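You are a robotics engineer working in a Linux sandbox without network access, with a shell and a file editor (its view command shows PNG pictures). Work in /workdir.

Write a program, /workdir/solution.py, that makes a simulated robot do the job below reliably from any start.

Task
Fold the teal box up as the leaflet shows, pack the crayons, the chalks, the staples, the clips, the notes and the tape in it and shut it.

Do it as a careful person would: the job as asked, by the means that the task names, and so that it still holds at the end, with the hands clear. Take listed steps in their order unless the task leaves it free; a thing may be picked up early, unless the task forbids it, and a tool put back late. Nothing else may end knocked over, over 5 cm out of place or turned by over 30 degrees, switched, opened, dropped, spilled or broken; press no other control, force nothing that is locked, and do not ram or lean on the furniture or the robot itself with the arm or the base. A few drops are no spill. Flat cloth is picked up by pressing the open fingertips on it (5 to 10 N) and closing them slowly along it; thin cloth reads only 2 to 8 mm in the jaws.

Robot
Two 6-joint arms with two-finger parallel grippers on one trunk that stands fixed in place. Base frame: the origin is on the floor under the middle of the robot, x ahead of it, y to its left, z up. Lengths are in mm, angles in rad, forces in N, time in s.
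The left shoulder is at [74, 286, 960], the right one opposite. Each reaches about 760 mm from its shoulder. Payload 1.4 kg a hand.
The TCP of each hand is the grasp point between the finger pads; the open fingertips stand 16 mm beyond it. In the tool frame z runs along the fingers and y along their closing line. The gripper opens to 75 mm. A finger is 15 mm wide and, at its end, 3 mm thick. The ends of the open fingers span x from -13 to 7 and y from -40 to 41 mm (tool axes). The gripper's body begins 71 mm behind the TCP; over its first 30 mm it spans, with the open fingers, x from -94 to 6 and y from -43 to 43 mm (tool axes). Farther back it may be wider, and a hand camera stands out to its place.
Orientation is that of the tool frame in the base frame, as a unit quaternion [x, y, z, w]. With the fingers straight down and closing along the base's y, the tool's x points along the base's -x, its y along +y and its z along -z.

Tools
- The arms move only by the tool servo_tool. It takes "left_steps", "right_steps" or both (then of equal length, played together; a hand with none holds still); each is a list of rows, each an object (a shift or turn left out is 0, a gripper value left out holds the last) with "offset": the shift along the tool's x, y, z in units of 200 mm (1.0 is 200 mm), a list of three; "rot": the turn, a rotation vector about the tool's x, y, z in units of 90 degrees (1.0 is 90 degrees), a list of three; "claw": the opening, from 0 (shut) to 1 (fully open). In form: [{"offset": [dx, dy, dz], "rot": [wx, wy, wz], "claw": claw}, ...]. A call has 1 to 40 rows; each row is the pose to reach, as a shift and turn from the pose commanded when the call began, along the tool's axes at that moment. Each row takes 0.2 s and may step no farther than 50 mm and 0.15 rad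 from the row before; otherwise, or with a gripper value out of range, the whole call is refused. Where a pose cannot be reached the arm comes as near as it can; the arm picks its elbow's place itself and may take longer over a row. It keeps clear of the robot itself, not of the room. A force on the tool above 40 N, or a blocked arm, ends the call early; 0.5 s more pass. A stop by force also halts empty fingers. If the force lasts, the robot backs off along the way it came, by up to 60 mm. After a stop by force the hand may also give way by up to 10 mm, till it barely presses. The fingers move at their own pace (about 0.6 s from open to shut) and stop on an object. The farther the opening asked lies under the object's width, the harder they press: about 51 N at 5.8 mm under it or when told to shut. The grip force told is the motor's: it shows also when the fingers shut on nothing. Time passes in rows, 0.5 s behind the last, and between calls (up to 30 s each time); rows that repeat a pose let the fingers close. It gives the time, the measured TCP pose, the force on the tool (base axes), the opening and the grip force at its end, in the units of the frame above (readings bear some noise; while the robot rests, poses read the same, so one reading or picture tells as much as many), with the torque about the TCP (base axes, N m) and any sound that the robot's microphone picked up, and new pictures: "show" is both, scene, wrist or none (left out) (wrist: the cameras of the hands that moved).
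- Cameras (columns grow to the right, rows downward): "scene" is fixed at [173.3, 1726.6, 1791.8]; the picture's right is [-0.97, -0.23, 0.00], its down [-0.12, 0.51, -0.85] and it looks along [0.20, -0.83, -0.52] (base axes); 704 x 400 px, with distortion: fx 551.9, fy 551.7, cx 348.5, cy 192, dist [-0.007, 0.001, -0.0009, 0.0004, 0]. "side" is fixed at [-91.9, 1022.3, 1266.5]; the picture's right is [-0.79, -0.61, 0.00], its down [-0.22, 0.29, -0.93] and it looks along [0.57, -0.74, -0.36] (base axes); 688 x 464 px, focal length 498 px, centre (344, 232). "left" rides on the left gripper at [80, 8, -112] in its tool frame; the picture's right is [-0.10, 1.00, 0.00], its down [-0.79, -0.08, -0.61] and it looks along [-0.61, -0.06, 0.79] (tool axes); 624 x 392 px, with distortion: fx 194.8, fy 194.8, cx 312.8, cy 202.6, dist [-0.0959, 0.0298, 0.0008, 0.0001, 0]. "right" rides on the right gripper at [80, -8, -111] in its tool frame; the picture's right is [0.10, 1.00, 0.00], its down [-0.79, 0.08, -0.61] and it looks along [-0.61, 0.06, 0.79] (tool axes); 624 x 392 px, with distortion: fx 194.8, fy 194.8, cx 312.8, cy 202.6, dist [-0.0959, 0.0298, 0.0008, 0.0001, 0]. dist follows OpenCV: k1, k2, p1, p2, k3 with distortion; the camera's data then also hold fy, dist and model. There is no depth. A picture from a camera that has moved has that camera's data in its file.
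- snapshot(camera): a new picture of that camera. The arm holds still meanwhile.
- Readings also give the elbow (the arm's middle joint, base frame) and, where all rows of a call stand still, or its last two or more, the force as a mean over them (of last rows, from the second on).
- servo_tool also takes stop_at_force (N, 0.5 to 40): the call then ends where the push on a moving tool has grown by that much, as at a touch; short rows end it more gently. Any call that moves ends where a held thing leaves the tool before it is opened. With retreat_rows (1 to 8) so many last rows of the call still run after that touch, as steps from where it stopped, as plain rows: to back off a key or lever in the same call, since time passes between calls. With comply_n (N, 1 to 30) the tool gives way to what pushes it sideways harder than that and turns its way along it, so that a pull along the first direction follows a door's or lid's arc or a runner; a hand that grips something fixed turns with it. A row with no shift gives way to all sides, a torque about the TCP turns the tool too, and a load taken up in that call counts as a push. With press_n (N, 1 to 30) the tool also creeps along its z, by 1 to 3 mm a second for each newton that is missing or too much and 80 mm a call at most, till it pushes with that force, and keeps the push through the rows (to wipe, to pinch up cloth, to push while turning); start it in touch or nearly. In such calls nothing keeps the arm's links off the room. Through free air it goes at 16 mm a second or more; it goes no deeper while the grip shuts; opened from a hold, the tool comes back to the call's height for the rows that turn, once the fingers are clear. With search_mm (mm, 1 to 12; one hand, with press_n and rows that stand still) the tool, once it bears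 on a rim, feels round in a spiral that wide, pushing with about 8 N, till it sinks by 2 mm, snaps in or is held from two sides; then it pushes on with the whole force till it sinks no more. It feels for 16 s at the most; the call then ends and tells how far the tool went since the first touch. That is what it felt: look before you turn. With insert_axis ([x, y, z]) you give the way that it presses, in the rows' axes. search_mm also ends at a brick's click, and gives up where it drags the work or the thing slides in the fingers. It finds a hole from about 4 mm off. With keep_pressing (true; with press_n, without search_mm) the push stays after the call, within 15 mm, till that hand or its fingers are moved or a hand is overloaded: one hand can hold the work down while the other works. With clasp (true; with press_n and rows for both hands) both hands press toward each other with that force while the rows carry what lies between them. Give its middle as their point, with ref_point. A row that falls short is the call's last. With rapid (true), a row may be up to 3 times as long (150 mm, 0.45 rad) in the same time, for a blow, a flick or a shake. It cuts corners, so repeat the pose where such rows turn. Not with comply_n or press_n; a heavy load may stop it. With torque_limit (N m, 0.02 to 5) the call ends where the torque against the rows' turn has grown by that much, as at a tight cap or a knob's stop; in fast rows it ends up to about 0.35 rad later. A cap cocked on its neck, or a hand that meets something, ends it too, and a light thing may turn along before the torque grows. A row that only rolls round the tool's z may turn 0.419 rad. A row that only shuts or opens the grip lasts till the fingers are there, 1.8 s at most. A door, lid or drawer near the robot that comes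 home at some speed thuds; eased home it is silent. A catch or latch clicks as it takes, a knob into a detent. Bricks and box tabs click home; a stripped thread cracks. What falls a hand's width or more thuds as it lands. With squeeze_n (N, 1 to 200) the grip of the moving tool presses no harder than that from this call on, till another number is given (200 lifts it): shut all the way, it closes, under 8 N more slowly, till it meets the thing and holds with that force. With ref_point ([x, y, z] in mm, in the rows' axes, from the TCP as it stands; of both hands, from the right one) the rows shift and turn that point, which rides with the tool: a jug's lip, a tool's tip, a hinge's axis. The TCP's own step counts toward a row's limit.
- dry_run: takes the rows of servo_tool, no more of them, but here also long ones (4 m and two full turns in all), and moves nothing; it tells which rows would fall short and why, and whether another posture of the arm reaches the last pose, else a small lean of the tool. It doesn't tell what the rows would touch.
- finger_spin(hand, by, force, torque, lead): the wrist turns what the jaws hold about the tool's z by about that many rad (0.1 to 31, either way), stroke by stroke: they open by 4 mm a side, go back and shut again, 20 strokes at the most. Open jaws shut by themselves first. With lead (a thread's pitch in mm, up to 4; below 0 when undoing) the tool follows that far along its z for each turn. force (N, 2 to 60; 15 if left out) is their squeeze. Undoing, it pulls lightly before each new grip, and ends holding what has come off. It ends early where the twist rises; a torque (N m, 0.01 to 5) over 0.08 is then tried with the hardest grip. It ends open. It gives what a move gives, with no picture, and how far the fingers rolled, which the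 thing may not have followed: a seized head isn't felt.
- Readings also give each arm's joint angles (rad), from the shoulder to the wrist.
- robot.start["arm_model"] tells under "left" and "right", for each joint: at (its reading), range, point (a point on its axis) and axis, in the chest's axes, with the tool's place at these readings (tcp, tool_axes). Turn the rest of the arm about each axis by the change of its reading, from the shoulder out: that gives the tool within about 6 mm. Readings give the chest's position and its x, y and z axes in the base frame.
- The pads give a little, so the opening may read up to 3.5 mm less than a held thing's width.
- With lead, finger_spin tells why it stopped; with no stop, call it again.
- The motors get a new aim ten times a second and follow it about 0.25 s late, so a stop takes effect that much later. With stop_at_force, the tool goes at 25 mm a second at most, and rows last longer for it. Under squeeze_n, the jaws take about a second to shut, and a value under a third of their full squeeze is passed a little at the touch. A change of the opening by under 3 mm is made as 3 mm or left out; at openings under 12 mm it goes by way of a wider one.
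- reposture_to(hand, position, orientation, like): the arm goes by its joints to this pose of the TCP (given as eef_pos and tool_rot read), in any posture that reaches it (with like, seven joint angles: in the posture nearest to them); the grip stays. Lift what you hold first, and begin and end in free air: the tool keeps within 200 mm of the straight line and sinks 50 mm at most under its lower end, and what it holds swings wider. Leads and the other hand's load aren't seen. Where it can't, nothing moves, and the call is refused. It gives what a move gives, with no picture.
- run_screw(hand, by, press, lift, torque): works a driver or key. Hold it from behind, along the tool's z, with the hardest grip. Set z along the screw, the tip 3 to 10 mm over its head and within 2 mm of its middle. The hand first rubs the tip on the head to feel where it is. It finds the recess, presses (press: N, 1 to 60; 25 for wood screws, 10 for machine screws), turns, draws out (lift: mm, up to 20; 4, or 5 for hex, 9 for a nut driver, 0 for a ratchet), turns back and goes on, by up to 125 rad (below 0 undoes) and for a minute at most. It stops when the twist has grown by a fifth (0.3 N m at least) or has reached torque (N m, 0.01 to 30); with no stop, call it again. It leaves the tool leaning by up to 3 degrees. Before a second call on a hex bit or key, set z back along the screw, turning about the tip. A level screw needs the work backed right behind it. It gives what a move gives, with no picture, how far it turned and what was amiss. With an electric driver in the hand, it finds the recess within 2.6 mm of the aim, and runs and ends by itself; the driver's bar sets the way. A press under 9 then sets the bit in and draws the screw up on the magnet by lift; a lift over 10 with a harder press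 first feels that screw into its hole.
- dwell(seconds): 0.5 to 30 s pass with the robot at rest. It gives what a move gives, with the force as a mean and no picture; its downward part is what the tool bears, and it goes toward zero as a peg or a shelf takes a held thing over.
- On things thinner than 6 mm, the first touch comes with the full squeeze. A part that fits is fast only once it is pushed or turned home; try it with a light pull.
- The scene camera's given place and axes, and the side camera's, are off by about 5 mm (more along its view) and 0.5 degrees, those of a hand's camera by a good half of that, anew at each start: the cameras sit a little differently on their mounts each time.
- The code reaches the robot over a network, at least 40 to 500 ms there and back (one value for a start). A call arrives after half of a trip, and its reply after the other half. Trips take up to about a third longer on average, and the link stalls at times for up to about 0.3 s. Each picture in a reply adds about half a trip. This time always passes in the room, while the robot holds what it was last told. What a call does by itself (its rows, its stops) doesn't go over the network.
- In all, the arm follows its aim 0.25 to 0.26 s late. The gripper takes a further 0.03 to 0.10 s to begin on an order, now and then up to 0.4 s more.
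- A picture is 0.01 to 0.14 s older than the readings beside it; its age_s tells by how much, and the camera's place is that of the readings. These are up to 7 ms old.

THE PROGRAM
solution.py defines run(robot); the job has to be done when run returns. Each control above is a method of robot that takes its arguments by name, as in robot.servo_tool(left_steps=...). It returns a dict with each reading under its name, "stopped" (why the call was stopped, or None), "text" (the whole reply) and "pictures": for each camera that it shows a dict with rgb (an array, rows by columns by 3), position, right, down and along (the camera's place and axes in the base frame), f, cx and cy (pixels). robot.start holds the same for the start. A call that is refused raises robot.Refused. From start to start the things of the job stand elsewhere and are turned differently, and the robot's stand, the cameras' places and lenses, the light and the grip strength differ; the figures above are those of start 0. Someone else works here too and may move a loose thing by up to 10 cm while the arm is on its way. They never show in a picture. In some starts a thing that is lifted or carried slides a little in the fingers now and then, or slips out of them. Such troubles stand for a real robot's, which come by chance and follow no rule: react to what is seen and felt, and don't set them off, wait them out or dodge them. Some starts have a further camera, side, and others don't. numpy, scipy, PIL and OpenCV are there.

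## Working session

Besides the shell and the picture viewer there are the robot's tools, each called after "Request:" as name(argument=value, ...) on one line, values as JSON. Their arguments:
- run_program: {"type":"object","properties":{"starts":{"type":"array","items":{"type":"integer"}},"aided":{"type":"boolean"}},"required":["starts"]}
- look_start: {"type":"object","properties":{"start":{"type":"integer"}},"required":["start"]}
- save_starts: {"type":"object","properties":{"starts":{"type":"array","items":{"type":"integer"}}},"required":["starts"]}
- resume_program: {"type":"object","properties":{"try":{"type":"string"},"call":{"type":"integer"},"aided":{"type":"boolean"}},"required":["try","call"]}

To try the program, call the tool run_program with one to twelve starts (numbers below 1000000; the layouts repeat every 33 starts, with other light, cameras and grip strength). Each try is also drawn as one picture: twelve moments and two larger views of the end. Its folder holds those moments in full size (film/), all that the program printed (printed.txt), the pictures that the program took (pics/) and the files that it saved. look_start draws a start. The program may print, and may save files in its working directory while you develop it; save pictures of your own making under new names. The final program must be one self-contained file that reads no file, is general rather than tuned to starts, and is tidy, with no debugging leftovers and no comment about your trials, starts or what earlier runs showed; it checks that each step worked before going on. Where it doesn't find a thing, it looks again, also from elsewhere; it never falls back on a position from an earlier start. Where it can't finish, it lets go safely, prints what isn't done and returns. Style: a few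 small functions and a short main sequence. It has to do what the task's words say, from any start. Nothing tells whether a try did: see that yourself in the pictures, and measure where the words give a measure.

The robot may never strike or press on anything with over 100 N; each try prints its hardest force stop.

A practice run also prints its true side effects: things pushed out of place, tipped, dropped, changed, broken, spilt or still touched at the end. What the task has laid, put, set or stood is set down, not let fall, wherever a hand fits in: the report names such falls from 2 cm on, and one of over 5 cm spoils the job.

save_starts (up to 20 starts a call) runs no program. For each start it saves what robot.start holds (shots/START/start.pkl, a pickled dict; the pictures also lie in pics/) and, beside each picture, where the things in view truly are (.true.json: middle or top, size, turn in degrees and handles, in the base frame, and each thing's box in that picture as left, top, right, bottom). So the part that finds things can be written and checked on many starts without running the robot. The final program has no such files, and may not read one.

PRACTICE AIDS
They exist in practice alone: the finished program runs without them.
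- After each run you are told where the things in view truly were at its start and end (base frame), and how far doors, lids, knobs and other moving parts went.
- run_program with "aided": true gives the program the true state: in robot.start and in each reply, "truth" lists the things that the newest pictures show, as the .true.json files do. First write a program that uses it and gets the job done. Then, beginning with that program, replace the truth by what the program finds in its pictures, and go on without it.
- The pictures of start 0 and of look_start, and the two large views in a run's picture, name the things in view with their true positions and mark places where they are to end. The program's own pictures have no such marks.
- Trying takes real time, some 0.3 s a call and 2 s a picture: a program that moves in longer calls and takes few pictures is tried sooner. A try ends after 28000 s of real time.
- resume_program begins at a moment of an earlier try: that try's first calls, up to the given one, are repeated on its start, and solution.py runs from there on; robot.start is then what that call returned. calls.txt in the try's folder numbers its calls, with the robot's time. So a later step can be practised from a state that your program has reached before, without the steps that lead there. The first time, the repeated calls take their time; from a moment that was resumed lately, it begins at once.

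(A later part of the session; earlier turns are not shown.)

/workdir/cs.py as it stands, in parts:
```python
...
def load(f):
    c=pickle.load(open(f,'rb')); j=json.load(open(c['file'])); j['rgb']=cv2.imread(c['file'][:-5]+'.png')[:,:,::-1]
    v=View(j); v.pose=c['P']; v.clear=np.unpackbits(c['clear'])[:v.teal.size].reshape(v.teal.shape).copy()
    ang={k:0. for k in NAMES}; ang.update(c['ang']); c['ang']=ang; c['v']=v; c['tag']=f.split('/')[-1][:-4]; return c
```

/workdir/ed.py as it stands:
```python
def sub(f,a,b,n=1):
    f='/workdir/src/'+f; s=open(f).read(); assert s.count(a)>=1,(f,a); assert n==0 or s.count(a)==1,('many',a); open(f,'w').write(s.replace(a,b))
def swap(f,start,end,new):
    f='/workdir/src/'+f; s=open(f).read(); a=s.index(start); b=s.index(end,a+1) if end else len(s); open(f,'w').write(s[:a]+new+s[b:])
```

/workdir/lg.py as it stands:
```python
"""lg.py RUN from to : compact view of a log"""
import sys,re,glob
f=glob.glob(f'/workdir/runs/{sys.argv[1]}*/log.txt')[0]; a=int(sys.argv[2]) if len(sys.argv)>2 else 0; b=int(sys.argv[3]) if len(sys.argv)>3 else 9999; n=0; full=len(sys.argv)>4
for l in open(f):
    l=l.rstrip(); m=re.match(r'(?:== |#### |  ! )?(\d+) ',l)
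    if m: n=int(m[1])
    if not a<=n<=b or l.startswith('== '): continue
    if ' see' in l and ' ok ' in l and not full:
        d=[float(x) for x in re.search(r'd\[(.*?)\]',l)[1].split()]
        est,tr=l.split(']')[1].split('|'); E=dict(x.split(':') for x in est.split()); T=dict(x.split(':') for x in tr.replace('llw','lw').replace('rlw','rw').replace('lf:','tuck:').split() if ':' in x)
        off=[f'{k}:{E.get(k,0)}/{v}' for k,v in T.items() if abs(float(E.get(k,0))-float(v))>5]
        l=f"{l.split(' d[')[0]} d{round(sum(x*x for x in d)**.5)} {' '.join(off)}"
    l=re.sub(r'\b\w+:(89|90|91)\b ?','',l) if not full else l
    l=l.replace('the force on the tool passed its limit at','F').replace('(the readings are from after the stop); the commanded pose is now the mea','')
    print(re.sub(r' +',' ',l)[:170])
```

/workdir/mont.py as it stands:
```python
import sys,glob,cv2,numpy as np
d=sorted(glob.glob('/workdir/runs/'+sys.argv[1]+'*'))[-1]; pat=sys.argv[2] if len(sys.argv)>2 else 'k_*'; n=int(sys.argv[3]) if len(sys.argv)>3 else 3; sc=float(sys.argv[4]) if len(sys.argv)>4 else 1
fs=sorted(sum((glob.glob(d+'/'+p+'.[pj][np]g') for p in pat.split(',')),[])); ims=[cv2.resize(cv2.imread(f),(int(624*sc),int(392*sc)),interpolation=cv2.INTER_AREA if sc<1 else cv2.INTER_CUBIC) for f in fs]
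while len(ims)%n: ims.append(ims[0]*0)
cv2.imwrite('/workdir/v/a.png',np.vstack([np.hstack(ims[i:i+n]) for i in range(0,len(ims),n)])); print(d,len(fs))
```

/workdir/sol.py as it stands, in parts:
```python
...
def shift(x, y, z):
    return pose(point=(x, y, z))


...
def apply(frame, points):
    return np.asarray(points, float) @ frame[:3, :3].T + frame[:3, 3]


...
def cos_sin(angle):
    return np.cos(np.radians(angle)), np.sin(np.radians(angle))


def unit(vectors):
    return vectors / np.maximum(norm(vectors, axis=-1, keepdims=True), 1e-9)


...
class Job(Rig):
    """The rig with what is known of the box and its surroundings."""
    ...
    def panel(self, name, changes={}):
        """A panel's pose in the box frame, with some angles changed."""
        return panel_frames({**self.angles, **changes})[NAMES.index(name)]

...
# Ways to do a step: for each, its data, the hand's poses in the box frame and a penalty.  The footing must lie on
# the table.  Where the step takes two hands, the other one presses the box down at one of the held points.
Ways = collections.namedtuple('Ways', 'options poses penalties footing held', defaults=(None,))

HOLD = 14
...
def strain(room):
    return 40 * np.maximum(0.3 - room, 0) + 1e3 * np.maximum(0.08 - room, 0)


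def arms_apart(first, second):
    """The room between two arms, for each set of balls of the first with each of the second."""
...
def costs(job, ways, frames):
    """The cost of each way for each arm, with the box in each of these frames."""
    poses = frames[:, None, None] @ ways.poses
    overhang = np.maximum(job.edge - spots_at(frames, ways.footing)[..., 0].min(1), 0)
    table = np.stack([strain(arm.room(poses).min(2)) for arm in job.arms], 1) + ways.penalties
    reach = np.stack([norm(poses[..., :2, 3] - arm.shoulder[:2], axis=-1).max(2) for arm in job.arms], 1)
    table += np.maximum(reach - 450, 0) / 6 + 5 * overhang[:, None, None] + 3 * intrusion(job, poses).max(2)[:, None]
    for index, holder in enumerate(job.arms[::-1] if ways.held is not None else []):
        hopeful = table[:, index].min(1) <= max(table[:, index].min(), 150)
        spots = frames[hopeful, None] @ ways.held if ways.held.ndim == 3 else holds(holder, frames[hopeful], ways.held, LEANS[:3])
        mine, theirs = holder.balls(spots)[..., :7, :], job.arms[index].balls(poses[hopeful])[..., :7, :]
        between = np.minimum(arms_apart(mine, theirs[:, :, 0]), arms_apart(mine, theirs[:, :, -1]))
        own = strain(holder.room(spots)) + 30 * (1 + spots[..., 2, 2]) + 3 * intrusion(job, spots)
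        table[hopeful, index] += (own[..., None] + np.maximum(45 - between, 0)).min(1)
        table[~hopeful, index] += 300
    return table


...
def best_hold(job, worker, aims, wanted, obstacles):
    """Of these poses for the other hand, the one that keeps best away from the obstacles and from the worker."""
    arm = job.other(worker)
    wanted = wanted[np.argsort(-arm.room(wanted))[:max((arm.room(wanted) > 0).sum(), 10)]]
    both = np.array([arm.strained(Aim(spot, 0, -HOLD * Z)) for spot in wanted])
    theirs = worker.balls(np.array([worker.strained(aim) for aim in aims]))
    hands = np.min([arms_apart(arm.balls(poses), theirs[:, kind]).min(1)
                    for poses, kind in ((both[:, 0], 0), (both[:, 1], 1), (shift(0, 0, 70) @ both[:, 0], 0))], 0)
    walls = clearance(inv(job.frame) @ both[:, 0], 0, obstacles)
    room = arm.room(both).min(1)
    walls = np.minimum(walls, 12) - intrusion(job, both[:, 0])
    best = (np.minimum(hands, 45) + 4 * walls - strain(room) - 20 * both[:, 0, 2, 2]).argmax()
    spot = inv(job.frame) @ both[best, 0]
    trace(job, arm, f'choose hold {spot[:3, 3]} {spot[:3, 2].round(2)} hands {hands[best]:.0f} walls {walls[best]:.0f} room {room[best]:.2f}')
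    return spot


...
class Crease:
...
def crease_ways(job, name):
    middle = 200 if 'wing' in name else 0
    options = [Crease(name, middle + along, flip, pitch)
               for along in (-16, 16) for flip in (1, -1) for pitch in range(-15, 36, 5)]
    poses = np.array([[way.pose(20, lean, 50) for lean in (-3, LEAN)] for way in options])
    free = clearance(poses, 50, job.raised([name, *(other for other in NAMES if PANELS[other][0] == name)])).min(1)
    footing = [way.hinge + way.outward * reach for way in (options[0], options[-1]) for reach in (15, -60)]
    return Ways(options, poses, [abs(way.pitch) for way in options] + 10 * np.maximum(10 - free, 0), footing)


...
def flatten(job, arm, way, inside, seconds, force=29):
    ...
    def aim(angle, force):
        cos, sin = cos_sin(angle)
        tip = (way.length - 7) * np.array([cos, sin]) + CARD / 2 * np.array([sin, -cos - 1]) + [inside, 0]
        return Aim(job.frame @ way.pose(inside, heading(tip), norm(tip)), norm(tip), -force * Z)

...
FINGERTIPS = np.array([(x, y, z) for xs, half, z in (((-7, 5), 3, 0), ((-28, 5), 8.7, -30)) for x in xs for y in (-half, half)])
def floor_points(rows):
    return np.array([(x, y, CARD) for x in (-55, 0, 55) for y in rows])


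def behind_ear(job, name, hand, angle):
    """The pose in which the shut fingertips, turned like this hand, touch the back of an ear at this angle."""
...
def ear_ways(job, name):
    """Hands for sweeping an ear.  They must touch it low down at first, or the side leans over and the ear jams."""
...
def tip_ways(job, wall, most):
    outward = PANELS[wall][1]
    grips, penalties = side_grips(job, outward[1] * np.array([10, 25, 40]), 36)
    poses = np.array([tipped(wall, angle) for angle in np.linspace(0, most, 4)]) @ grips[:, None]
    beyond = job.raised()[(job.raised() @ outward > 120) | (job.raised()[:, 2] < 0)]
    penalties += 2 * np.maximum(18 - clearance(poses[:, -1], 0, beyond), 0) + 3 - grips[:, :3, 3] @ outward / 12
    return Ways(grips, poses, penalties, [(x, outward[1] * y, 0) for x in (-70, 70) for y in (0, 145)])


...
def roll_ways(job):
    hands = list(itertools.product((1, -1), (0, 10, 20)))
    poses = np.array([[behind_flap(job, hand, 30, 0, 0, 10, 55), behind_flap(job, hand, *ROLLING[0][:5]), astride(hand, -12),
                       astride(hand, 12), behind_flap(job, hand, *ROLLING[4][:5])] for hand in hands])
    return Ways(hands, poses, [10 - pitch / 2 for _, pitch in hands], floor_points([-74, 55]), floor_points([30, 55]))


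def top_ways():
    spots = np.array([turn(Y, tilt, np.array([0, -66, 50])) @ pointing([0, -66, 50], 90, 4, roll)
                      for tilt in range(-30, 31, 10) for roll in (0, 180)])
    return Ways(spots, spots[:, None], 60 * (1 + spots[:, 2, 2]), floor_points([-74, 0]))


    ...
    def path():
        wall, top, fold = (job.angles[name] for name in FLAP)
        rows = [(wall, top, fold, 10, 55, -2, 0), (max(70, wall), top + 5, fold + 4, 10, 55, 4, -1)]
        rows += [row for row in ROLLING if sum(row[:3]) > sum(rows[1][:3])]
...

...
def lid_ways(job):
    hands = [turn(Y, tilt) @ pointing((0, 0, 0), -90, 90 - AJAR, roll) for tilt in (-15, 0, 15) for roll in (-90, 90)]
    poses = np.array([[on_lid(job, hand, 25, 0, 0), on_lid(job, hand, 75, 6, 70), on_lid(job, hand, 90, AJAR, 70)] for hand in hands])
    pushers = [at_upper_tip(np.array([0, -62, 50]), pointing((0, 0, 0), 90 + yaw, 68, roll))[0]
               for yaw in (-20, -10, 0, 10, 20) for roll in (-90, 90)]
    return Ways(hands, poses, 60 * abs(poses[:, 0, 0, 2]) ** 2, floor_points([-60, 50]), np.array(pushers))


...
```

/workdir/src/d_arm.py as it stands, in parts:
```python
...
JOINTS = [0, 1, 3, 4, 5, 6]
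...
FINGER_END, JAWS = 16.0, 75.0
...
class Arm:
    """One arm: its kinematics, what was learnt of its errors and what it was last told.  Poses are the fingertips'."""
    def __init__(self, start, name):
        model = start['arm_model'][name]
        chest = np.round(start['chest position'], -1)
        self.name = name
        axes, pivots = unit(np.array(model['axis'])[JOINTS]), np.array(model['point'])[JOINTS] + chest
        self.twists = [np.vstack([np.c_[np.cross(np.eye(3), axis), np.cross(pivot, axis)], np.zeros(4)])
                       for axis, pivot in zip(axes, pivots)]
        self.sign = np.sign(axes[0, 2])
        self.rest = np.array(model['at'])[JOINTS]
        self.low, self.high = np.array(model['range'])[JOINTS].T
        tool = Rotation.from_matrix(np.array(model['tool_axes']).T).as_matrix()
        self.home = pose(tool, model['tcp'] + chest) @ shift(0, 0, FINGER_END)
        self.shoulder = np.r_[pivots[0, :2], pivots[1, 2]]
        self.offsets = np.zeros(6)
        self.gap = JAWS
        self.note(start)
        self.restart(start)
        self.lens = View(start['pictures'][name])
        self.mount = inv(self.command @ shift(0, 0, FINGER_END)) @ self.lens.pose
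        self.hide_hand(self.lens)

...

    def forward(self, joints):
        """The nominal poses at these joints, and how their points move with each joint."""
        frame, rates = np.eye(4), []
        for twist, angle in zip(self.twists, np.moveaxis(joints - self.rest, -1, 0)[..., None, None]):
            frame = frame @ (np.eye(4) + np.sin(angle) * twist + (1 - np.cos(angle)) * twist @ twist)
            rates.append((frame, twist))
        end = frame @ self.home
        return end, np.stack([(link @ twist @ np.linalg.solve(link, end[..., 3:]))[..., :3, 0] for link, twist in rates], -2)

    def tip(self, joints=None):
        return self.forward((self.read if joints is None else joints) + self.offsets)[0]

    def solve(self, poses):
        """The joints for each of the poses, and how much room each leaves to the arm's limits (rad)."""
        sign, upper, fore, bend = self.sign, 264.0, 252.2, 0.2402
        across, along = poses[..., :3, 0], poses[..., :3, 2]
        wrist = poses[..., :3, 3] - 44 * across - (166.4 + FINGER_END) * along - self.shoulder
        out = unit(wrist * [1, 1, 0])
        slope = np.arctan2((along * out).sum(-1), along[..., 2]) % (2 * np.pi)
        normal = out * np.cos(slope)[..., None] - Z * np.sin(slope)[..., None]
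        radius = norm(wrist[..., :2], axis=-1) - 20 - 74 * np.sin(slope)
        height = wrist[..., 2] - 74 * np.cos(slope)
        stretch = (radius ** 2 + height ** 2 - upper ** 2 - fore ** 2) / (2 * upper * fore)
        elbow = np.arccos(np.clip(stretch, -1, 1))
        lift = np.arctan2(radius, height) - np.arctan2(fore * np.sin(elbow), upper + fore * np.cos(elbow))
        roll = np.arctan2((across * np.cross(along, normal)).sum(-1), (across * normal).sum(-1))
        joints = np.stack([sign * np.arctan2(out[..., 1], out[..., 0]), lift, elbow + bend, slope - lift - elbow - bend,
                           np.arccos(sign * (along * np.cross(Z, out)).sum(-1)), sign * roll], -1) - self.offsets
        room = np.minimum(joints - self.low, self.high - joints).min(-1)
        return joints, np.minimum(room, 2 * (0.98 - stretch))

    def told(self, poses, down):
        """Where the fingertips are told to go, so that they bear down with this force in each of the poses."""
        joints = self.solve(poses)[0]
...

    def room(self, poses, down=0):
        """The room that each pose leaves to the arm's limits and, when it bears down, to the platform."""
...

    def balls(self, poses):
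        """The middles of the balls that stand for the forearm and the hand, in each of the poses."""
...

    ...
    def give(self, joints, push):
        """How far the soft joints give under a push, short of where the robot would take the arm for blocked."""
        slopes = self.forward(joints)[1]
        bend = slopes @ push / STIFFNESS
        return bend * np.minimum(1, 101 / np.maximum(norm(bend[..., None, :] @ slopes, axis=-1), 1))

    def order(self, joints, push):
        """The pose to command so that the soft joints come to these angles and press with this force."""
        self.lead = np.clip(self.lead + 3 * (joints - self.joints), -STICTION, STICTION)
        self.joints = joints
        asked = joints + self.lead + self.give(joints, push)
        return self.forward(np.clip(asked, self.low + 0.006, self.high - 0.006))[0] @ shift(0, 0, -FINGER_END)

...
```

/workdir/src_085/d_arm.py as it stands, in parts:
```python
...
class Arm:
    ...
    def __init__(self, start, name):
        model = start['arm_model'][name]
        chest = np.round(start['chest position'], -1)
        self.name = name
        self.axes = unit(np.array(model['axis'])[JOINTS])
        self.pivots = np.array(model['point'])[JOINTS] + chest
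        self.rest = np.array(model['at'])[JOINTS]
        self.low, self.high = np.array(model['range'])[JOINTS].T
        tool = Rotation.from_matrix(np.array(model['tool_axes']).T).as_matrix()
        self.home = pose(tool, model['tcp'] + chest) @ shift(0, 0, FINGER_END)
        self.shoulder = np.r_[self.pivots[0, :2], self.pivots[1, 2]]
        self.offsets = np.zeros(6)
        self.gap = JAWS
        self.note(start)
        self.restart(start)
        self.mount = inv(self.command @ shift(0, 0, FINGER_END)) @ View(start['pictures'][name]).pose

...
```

```bash
cd /workdir; python3 - <<'E'
from ed import *
swap('d_arm.py','    def forward(self, joints):','    def tip(self','''    def links(self, joints):
        """How each link has moved from where it was at the start."""
        angles = np.moveaxis(joints - self.rest, -1, 0)[..., None, None]
        turns = [np.eye(4) + np.sin(angle) * twist + (1 - np.cos(angle)) * (twist @ twist)
                 for twist, angle in zip(self.twists, angles)]
        return list(itertools.accumulate(turns, np.matmul))

''')
swap('d_arm.py','    def tip(self','    def solve(self','''    def tip(self, joints=None):
        return self.links((self.read if joints is None else joints) + self.offsets)[-1] @ self.home

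''')
sub('d_arm.py',"""        axes, pivots = unit(np.array(model['axis'])[JOINTS]), np.array(model['point'])[JOINTS] + chest
""","""        self.axes, self.pivots = unit(np.array(model['axis'])[JOINTS]), np.array(model['point'])[JOINTS] + chest
""")
sub('d_arm.py',"for axis, pivot in zip(axes, pivots)]\n        self.sign = np.sign(axes[0, 2])","for axis, pivot in zip(self.axes, self.pivots)]\n        self.sign = np.sign(self.axes[0, 2])")
sub('d_arm.py',"np.r_[pivots[0, :2], pivots[1, 2]]","np.r_[self.pivots[0, :2], self.pivots[1, 2]]")
sub('d_arm.py',"""        slopes = self.forward(joints)[1]
""","""        links = self.links(joints)
        point = links[-1][..., :3, :] @ self.home[:, 3]
        slopes = np.stack([np.cross(link[..., :3, :3] @ axis, point - link[..., :3, :] @ np.r_[pivot, 1])
                           for link, axis, pivot in zip(links, self.axes, self.pivots)], -2)
""")
sub('d_arm.py',"return self.forward(np.clip(asked, self.low + 0.006, self.high - 0.006))[0] @ shift(0, 0, -FINGER_END)","return self.links(np.clip(asked, self.low + 0.006, self.high - 0.006))[-1] @ self.home @ shift(0, 0, -FINGER_END)")
# planner
sub('f_plan.py',"""'options poses penalties footing held', defaults=(None,))""","""'options poses penalties footing held down', defaults=(None, 0))""")
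sub('f_plan.py',"""presses the box down at one of the held points.
""","""presses the box down at one of the held points.
# The working hand bears down with the given force.
""")
sub('f_plan.py',"strain(arm.room(poses).min(2))","strain(arm.room(poses, ways.down).min(2))")
sub('f_plan.py',"""        mine, theirs = holder.balls(spots)[..., :7, :], job.arms[index].balls(poses[hopeful])[..., :7, :]
        between = np.minimum(arms_apart(mine, theirs[:, :, 0]), arms_apart(mine, theirs[:, :, -1]))
        own = strain(holder.room(spots)) + ""","""        theirs = job.arms[index].balls(poses[hopeful])[..., :7, :]
        between = np.min([arms_apart(holder.balls(holder.told(spots, down))[..., :7, :], theirs[:, :, end])
                          for down in (0, HOLD) for end in (0, -1)], 0)
        own = strain(holder.room(spots, HOLD)) + """)
sub('f_plan.py',"""    wanted = wanted[np.argsort(-arm.room(wanted))[:max((arm.room(wanted) > 0).sum(), 10)]]
""","""    room = arm.room(wanted, HOLD)
    wanted = wanted[np.argsort(-room)[:max((room > 0).sum(), 10)]]
""")
sub('g_fold.py',"10 * np.maximum(10 - free, 0), footing)","10 * np.maximum(10 - free, 0), footing, down=27)")
sub('h_tray.py',"floor_points([-74, 55]), floor_points([30, 55]))","floor_points([-74, 55]), floor_points([30, 55]), 16)")
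sub('h_tray.py',"floor_points([-74, 0]))","floor_points([-74, 0]), down=22)")
sub('h_tray.py',"for y in (0, 145)])","for y in (0, 145)], down=9)")
sub('j_lid.py',"floor_points([-60, 50]), np.array(pushers))","floor_points([-60, 50]), np.array(pushers), 12)")
# flatten
sub('g_fold.py',"""        tip = (way.length - 7) * np.array([cos, sin]) + ""","""        radius = min(way.length - 7, inside * cos_sin(48)[1] / cos_sin(228 - angle)[1])
        tip = radius * np.array([cos, sin]) + """)
E
grep -n "forward" src/*.py dbg.py mock.py; python3 mk.py; python3 - <<'E'
import sys,time; sys.path.insert(0,'/workdir')
import pickle,numpy as np,sol
from sol import *
s=pickle.load(open('/workdir/shots/0/start.pkl','rb')); sys.path.insert(0,'/tmp'); import old
a,b=sol.Arm(s,'right'),old.Arm(s,'right'); q=a.rest+np.random.randn(6)*.3
print(abs(a.tip(q)-b.tip(q)).max(),a.give(q,np.array([0,3,-25.]))-b.give(q,np.array([0,3,-25.])))
P=a.tip(a.rest+np.random.randn(200,44,2,6)*.2); t=time.time(); a.room(P,20); print(time.time()-t); t=time.time(); b.room(P); print(time.time()-t)
class R: start=s
job=Job(R); job.angles.update({'left side':90,'right side':90,'left front ear':-40}); name='left front ear'
w=ear_ways(job,name)
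np.set_printoptions(precision=1,suppress=True,linewidth=200)
for h,p in zip(w.options,w.penalties):
    out=[]
    for e in (-30,0,15,45,75,105,135):
        ear=job.panel(name,{name:e,'left side':90}); c=apply(inv(ear)@behind_ear(job,name,h,e),FINGERTIPS); k=c[:,2].argmax(); out.append(f'{abs(c[k,1])-70.7:.0f}/{abs(c[k,0])-106.5:.0f}')
    print(h[:3,2],h[:3,0],round(p),*out)
E
```

```text
src/j_lid.py:35:    """Aims on the lid from rows of the wall's and the lid's angle, the gap, and the push forward and down."""
src/j_lid.py:37:                job.frame[:3, :3] @ [0, -forward, -down]) for wall, lid, gap, forward, down in rows]
src/j_lid.py:73:    for rows, lid, forward, down in TUCKING:
src/j_lid.py:75:                  arm: arm.line(lid_aims(job, hand, [(90, lid, 70, forward, down)]), 3)})
1.7053025658242404e-13 [-1.84314369e-18  1.04083409e-17  1.38777878e-17  1.11022302e-16
  4.33680869e-17  2.77555756e-17]
0.270327091217041
0.2868478298187256
[ 0.1  0.  -1. ] [0.6 0.8 0.1] 0 41/40 45/40 41/13 45/19 34/51 38/51 44/51
[ 0.1  0.  -1. ] [0.9 0.3 0.1] 0 47/40 43/10 45/13 42/19 39/52 43/52 18/47
[ 0.1  0.  -1. ] [ 1.  -0.2  0.1] 0 43/10 40/10 42/13 40/49 44/52 18/48 30/48
[ 0.3  0.1 -1. ] [-0.3  0.9 -0. ] 2 60/40 68/40 48/13 38/19 41/22 45/22 29/47
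[ 0.3  0.1 -1. ] [0.2 1.  0.2] 2 72/36 37/11 38/14 41/20 45/23 28/48 34/48
[ 0.3  0.1 -1. ] [0.6 0.8 0.3] 14 37/11 40/11 41/14 45/20 42/22 33/50 39/50
[ 0.3  0.1 -1. ] [0.9 0.3 0.3] 13 40/11 43/11 45/14 42/20 45/23 38/51 14/41
[ 0.3  0.1 -1. ] [ 0.9 -0.2  0.3] 5 43/10 40/11 42/14 45/20 40/52 13/44 26/44
[ 0.3  0.1 -1. ] [ 0.7 -0.7  0.2] 2 41/11 44/11 46/14 48/20 14/48 25/48 40/48
[ 0.3  0.1 -1. ] [ 0.3 -0.9  0. ] 2 44/10 47/10 48/13 17/49 26/52 39/52 38/47
[ 0.4 -0.2 -0.9] [ 0.   1.  -0.2] 4 61/45 36/9 37/12 31/47 36/50 27/43 37/43
[ 0.4 -0.2 -0.9] [ 0.5  0.9 -0. ] 7 48/10 38/10 40/13 43/19 24/44 32/44 43/44
[ 0.4 -0.2 -0.9] [0.8 0.5 0.2] 16 39/11 42/11 43/14 41/18 28/46 37/46 16/39
[ 0.4 -0.2 -0.9] [0.9 0.  0.4] 17 42/12 39/11 41/14 28/45 33/48 11/36 27/36
[ 0.4 -0.2 -0.9] [ 0.8 -0.4  0.4] 19 39/12 42/12 44/15 33/48 8/36 22/36 41/36
[ 0.4 -0.2 -0.9] [ 0.4 -0.8  0.4] 16 43/12 46/12 47/15 8/37 19/40 36/40 38/36
[ 0.1  0.4 -0.9] [-0.2  0.9  0.4] 4 68/28 78/28 37/15 39/21 42/24 40/23 43/23
[ 0.1  0.4 -0.9] [0.3 0.8 0.4] 4 78/24 53/39 40/15 43/21 40/24 43/24 46/24
[ 0.1  0.4 -0.9] [0.7 0.6 0.4] 13 53/36 41/11 43/14 40/21 43/24 46/24 6/40
[ 0.1  0.4 -0.9] [1.  0.1 0.2] 9 58/34 44/9 40/14 44/20 46/23 37/21 14/45
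[ 0.1  0.4 -0.9] [ 0.9 -0.3  0. ] 4 62/32 42/10 44/13 47/19 37/22 17/52 26/52
[ 0.1  0.4 -0.9] [ 0.7 -0.7 -0.2] 4 50/38 45/9 46/12 37/20 24/57 30/57 24/51
```

```bash
cd /workdir; grep -h -A1 " ear \[" runs/08[45]*/log.txt runs/065*/printed.txt runs/050*/printed.txt | grep -v "^--" | cut -c1-210
```

```text
235 ear [ 0.3  0.1 -1. ] [ 0.3 -0.9  0. ] l [-77.  -79.7  20.2] F [-3.9 -7.8  2.4] o 0.0 lfe:36 rs:92 rfe:-33 ls:93 rbe:-33 box 468,169,741 -104 t0
240 seel BAD 0.92/0.02 d[27.6 -6.9 -0.2] rs:93 rfe:-33 rbe:-33 ls:83 lfe:12 lbe:-37 | lfe:5 ls:93 rfe:-33 lbe:-36 rs:92 box 468,171,742 -104 t0
255 ear [ 0.3  0.1 -1. ] [ 0.7 -0.7  0.2] l [-69.3 -70.6  24.2] F [-1.6 -6.7  3.9] o 0.0 lfe:60 rs:92 rfe:-33 ls:92 rbe:-33 box 479,158,741 -111 t0
260 seel BAD 0.96/0.01 d[23.1 -4.5  0.4] rs:93 rfe:-34 rbe:-33 ls:90 lfe:20 lbe:-34 | lfe:23 ls:91 rfe:-33 rs:92 lbe:-36 box 479,158,741 -111 t0
283 ear [-0.3  0.1 -1. ] [0.3 0.9 0. ] r [ 77.  -43.6  20.9] F [ 1.5 -2.5  1. ] o 0.0 rfe:148 ls:90 rs:89 lbe:-36 lfe:23 box 449,62,741 -103 t0
288 seer ok 0.89/0.03 d[-0.6 -1.2  2.4] rs:88 rfe:79 rbe:-34 ls:92 lfe:101 lbe:-35 | rfe:78 rs:88 lfe:23 rbe:-33 ls:90 box 449,62,741 -103 t0
```

```bash
cd /workdir; grep -H " ear " runs/08[45]*/log.txt runs/0[56]*/printed.txt | grep -v "####" | cut -c1-220 | head -30; python3 lg.py 084_start0 222 260 full; python3 mont.py 084_start0 'k_23[0-9]*' 3 .8
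```

```text
runs/084_start0/log.txt:231 ear l [-97.  -94.6  23.3] F [-2.  -6.8  1.9] o 0.0 lfe:15 rs:88 rbe:-14 ls:107 fw:-3 iw:2 box 460,151,742 -73 t1
runs/084_start0/log.txt:248 ear l [-96.9 -95.4  22.6] F [-2.9 -6.3  2.1] o 0.0 lfe:15 rs:88 rbe:-14 ls:107 fw:-3 iw:2 box 461,151,742 -73 t1
runs/084_start0/log.txt:265 ear l [-96.7 -95.3  23.1] F [-2.7 -8.2  2.4] o 0.0 lfe:14 rs:88 rbe:-14 ls:107 fw:-3 iw:2 box 462,152,742 -73 t1
runs/084_start0/log.txt:282 ear l [-97.6 -95.5  22.4] F [-3.4 -7.1  2.6] o 0.0 lfe:14 rs:88 rbe:-14 ls:107 fw:-3 iw:2 box 462,152,742 -72 t1
runs/084_start0/log.txt:Given up, as the left front ear would not fold. Not done: raising the front; locking the front wall; folding the back and the flaps of the lid; packing; shutting the lid.
runs/084_start2/log.txt:158 ear l [ -96.2 -101.3   23.7] F [-4.  -7.7  4.5] o 0.0 lfe:17 rs:97 rbe:-45 bw:1 fw:-4 ls:107 wt:1 iw:2 box 364,126,743 -103 t1
runs/084_start2/log.txt:172 ear l [ -95.1 -101.    25. ] F [-4.4 -7.2  6.6] o 0.0 lfe:20 rs:97 rbe:-45 bw:1 fw:-5 wt:1 ls:107 iw:2 box 363,125,743 -102 t1
runs/084_start2/log.txt:186 ear l [ -92.8 -102.4   25.2] F [-3.5 -6.7  5.7] o 0.0 lfe:23 rs:97 rbe:-45 bw:2 fw:-6 wt:2 ls:107 iw:2 box 362,124,743 -102 t1
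runs/084_start2/log.txt:200 ear l [-98.9 -37.3  25.7] F [-3.3 -2.5  1.4] o 0.0 ls:106 rs:97 lfe:23 rbe:-45 bw:2 lbe:-45 fw:-6 rfe:-45 box 361,115,743 -99 t1
runs/084_start2/log.txt:Given up, as the left front ear would not fold. Not done: raising the front; locking the front wall; folding the back and the flaps of the lid; packing; shutting the lid.
runs/085_start0/log.txt:235 ear [ 0.3  0.1 -1. ] [ 0.3 -0.9  0. ] l [-77.  -79.7  20.2] F [-3.9 -7.8  2.4] o 0.0 lfe:36 rs:92 rfe:-33 ls:93 rbe:-33 box 468,169,741 -104 t0
runs/085_start0/log.txt:255 ear [ 0.3  0.1 -1. ] [ 0.7 -0.7  0.2] l [-69.3 -70.6  24.2] F [-1.6 -6.7  3.9] o 0.0 lfe:60 rs:92 rfe:-33 ls:92 rbe:-33 box 479,158,741 -111 t0
runs/085_start0/log.txt:283 ear [-0.3  0.1 -1. ] [0.3 0.9 0. ] r [ 77.  -43.6  20.9] F [ 1.5 -2.5  1. ] o 0.0 rfe:148 ls:90 rs:89 lbe:-36 lfe:23 box 449,62,741 -103 t0
runs/085_start9/log.txt:Given up, as the left front ear would not fold. Not done: raising the front; locking the front wall; folding the back and the flaps of the lid; packing; shutting the lid.
runs/050_start15/printed.txt:188 ear l [-77.  -44.8  14. ] F [-1.1 -2.8  1.2] o 0.0 lfe:148 ls:88 rs:94 rbe:-45 box 460,148,741 -91 t0
runs/050_start15/printed.txt:203 ear r [ 74.6 -51.2  17.3] F [-3.7 -1.2  2.9] o 0.0 rfe:127 ls:88 lbe:-43 rs:92 box 463,147,741 -89 t0
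runs/050_start15/printed.txt:218 ear r [ 75.8 -38.4  17.5] F [ 4.9 -4.5  0.1] o 0.0 rfe:136 ls:88 rs:89 lbe:-43 lfe:78 box 474,142,741 -86 t0
runs/063_start15/printed.txt:326 ear l [-131.2   94.8   13.6] F [-1.3  0.4 10.5] o 2.2 lbe:-42 ls:90 iw:93 wt:86 fw:89 box 311,78,742 -76 t0
runs/063_start15/printed.txt:329 ear l [-77.9  42.1  12.8] F [2.4 2.5 8.5] o 2.2 lbe:22 bw:2 ls:92 iw:93 wt:86 box 283,296,744 161 t2
runs/063_start15/printed.txt:331 ear l [-72.   64.   12.5] F [-2.9 -3.8  6.5] o 2.2 lbe:-16 ls:89 bw:3 iw:93 wt:86 box 232,262,746 -176 t3
runs/064_start15/printed.txt:317 ear l [-87.2  53.4  21.6] F [2.1 3.7 0.8] o 0.0 lbe:169 iw:93 fw:89 wt:86 ls:90 rs:90 box 482,137,741 -88 t0
runs/065_start15/printed.txt:342 ear r [85.5 49.3 19.4] F [-3.1  3.7  0. ] o 0.0 rbe:167 ls:90 rs:92 lbe:89 iw:93 fw:89 wt:86 box 393,112,741 -91 t0
222 seel ok 0.96/0.01 d[-0.5 -2.7 -1.5] rs:90 rfe:-14 rbe:-15 ls:95 lfe:-45 lbe:-43 | ls:97 lfe:-45 lbe:-45 rs:89 box 460,151,741 -73 t0
#### 222 fold_front
#### 222 fold_ear left front ear
 left choose 7
225 seel ok 0.94/0.01 d[-0. 1. -1.3] rs:89 rfe:-14 rbe:-15 ls:97 lfe:-45 lbe:-43 | lfe:-45 ls:97 lbe:-45 rfe:-13 box 460,151,741 -73 t0
 right choose hold [55.1 35. 3.1] [-0.5 0.2 -0.8] hands 52 walls 12 room 0.17
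231 ear l [-97. -94.6 23.3] F [-2. -6.8 1.9] o 0.0 lfe:15 rs:88 rbe:-14 ls:107 fw:-3 iw:2 box 460,151,742 -73 t1
236 seel BAD 0.98/0.01 d[ 0. -1. 0.3] rs:90 rfe:-13 rbe:-16 ls:97 lfe:8 lbe:-43 | lfe:1 ls:97 iw:1 lbe:-45 rfe:-13 rs:88 box 460,151,741 -73 t0
239 seel ok 0.96/0.02 d[-0.4 -1.6 -0.3] rs:91 rfe:-15 rbe:-15 ls:95 lbe:-43 | lfe:1 ls:97 iw:1 lbe:-45 rfe:-13 box 460,151,741 -73 t0
 left choose 7
242 seel ok 0.96/0.01 d[0.6 1.8 0.7] rs:90 rfe:-14 rbe:-15 ls:95 lbe:-42 | lfe:1 ls:97 iw:1 lbe:-45 rfe:-13 box 460,151,741 -73 t0
 right choose hold [55.1 35. 3.1] [-0.5 0.2 -0.8] hands 52 walls 12 room 0.14
248 ear l [-96.9 -95.4 22.6] F [-2.9 -6.3 2.1] o 0.0 lfe:15 rs:88 rbe:-14 ls:107 fw:-3 iw:2 box 461,151,742 -73 t1
253 seel BAD 0.96/0.01 d[ 0.4 -1.1 0.2] rs:90 rfe:-13 rbe:-16 ls:95 lfe:16 lbe:-42 | lfe:2 ls:97 iw:1 lbe:-45 rfe:-13 rs:88 box 461,151,741 -73 t0
256 seel ok 0.95/0.02 d[ 0.2 -0.6 0.2] rs:91 rfe:-14 rbe:-15 ls:95 lfe:2 lbe:-43 | lfe:2 ls:97 iw:1 lbe:-45 rfe:-13 rs:88 box 461,151,741 -73 t0
 left choose 7
259 seel ok 0.98/0.01 d[-0.6 1.2 -0.7] rs:90 rfe:-14 rbe:-15 ls:95 lfe:2 lbe:-42 | lfe:2 ls:97 iw:1 lbe:-45 rfe:-13 box 461,151,741 -73 t0
 right choose hold [55.1 35. 3.1] [-0.5 0.2 -0.8] hands 52 walls 12 room 0.14
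/workdir/runs/084_start0 3
```

```bash
cd /workdir; python3 lg.py 085_start0 263 356 full | cut -c1-200
```

```text
263 seel ok 0.90/0.02 d[ 0. -0.1 0.7] rs:93 rfe:-34 rbe:-33 ls:91 lfe:101 lbe:-33 | lfe:23 ls:91 lbe:-36 rfe:-33 rs:92 box 479,158,741 -111 t0
#### 263 fold_ear right front ear
 left arrange 20 -> [ 456. 45. -105.] [2.]
266 seel ok 0.87/0.02 d[2.5 0. 2.1] rs:93 rfe:-34 rbe:-34 ls:90 lfe:101 lbe:-33 | ls:91 lfe:23 lbe:-36 rs:92 box 479,158,741 -111 t0
273 seel ok 0.84/0.02 d[-1. 0.9 3. ] rs:93 rfe:-34 rbe:-34 ls:89 lfe:101 lbe:-33 | ls:90 lfe:23 lbe:-36 rs:92 box 449,62,742 -103 t0
 right choose 2
277 seer ok 0.88/0.03 d[ 1.5 1.3 -6.8] rs:90 rfe:-33 rbe:-34 ls:91 lfe:101 lbe:-35 | rfe:-33 rs:92 rbe:-33 box 449,62,742 -103 t0
 left choose hold [-55. 34.9 3.1] [ 0. 0.2 -1. ] hands 51 walls 12 room 0.73
283 ear [-0.3 0.1 -1. ] [0.3 0.9 0. ] r [ 77. -43.6 20.9] F [ 1.5 -2.5 1. ] o 0.0 rfe:148 ls:90 rs:89 lbe:-36 lfe:23 box 449,62,741 -103 t0
288 seer ok 0.89/0.03 d[-0.6 -1.2 2.4] rs:88 rfe:79 rbe:-34 ls:92 lfe:101 lbe:-35 | rfe:78 rs:88 lfe:23 rbe:-33 ls:90 box 449,62,741 -103 t0
#### 288 raise_wall front wall
 right choose 6
291 seer BAD 0.60/0.06 d[0. 0. 0.] rs:88 rfe:79 rbe:-34 ls:91 lfe:101 lbe:-35 | rs:88 rfe:78 rbe:-33 box 449,62,741 -103 t0
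294 seer ok 0.91/0.02 d[2.3 1.9 0.8] rs:87 rfe:78 rbe:-33 ls:92 lfe:101 lbe:-36 | rfe:78 rs:88 ls:90 lfe:23 box 449,62,741 -103 t0
299 tip r [109.2 -67.1 61.3] F [ 1.8 -2.4 14.3] o 2.0 rs:88 rfe:86 rbe:-33 fw:59 bw:-1 box 400,74,805 -103 t59
303 seer BAD 0.70/0.04 d[-0. 0. 0.] fw:13 rs:87 rfe:78 rbe:-32 ls:86 lfe:101 lbe:-34 | rs:88 rfe:78 rbe:-34 fw:19 box 453,72,742 -102 t0
306 seer ok 0.87/0.02 d[ 3. 6.5 -0.4] fw:19 rs:88 rfe:77 rbe:-33 ls:91 lfe:102 lbe:-36 | fw:19 rfe:78 lfe:49 rs:88 ls:76 box 453,72,742 -102 t0
 right choose 3
309 seer BAD 0.19/0.12 d[0. 0. 0.] fw:19 rs:88 rfe:77 rbe:-33 ls:92 lfe:102 lbe:-36 | rs:88 rfe:78 rbe:-34 fw:19 box 453,72,742 -102 t0
312 seer ok 0.85/0.02 d[5.7 5. 2.2] fw:17 rs:87 rfe:77 rbe:-33 ls:86 lfe:102 lbe:-36 | rfe:78 rs:88 fw:19 ls:76 lfe:49 box 453,72,742 -102 t0
317 tip r [110.6 -68.9 58.1] F [ 0.9 -2.3 13.6] o 2.0 rs:88 rfe:88 rbe:-33 fw:69 bw:-1 rlw:1 box 398,85,810 -102 t69
321 seer ok 0.69/0.03 d[ 1.2 -5.5 -0.9] fw:23 rs:89 rfe:77 rbe:-33 ls:82 lfe:101 lbe:-34 | rs:86 rbe:-33 rfe:78 bw:-1 fw:31 wt:1 iw:1 rlw:1 box 459,77,743 -103 t1
#### 321 lock_wall
#### 321 roll_flap
 left arrange 30 -> [381. 290. 165.] [7. 0.]
325 seel ok 0.75/0.02 d[0.9 3.2 1.2] fw:27 rs:89 rfe:77 rbe:-35 ls:82 lfe:101 lbe:-34 | ls:71 lfe:58 lbe:-28 fw:31 wt:1 iw:1 bw:-1 rfe:78 box 459,77,743 -103 t1
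332 seel ok 0.81/0.02 d[-3.3 4.1 1.6] fw:24 rs:87 rfe:78 rbe:-35 ls:80 lfe:101 lbe:-34 | ls:78 lfe:54 lbe:-28 fw:20 wt:1 iw:1 rfe:78 box 361,304,742 169 t0
 left choose 7
335 seel ok 0.85/0.02 d[-1.5 -2.2 -5.6] fw:20 rs:86 rfe:77 rbe:-35 ls:80 lfe:101 lbe:-34 | iw:1 wt:1 fw:20 rfe:78 lfe:54 rs:86 ls:78 box 361,304,742 169 t0
 right choose hold [ 0. 55.1 3.1] [-0.2 -0.6 -0.8] hands 53 walls 12 room 0.32
341 roll l [ 27.4 -76.8 70.1] F [-0.9 -7.3 1.7] o 54.5 iw:12 wt:24 fw:94 rfe:127 lbe:-23 lfe:110 box 359,303,742 170 t0
343 roll l [ 26.3 -67.3 55.3] F [ 1. -4.8 6.3] o 54.8 wt:61 iw:13 fw:94 rfe:120 lfe:115 rs:81 lbe:-28 box 359,302,741 171 t0
345 roll l [ 26.5 -68. 55.1] F [ 4.2 -3.4 24.5] o 54.8 wt:63 iw:17 fw:93 rfe:119 rs:82 lfe:117 lbe:-28 box 359,302,741 171 t0
 ! 346 ['stopped in row 5 (left hand): F 43 N ']
#### 346 recover
#### 352 lock_wall
#### 352 roll_flap
 left choose 7
356 seel BAD 0.00/0.86 d[0. 0. 0.] fw:20 rs:86 rfe:77 rbe:-35 ls:80 lfe:101 lbe:-34 | iw:8 wt:34 fw:52 rfe:82 lfe:82 rs:83 ls:84 box 352,244,742 174 t0
```

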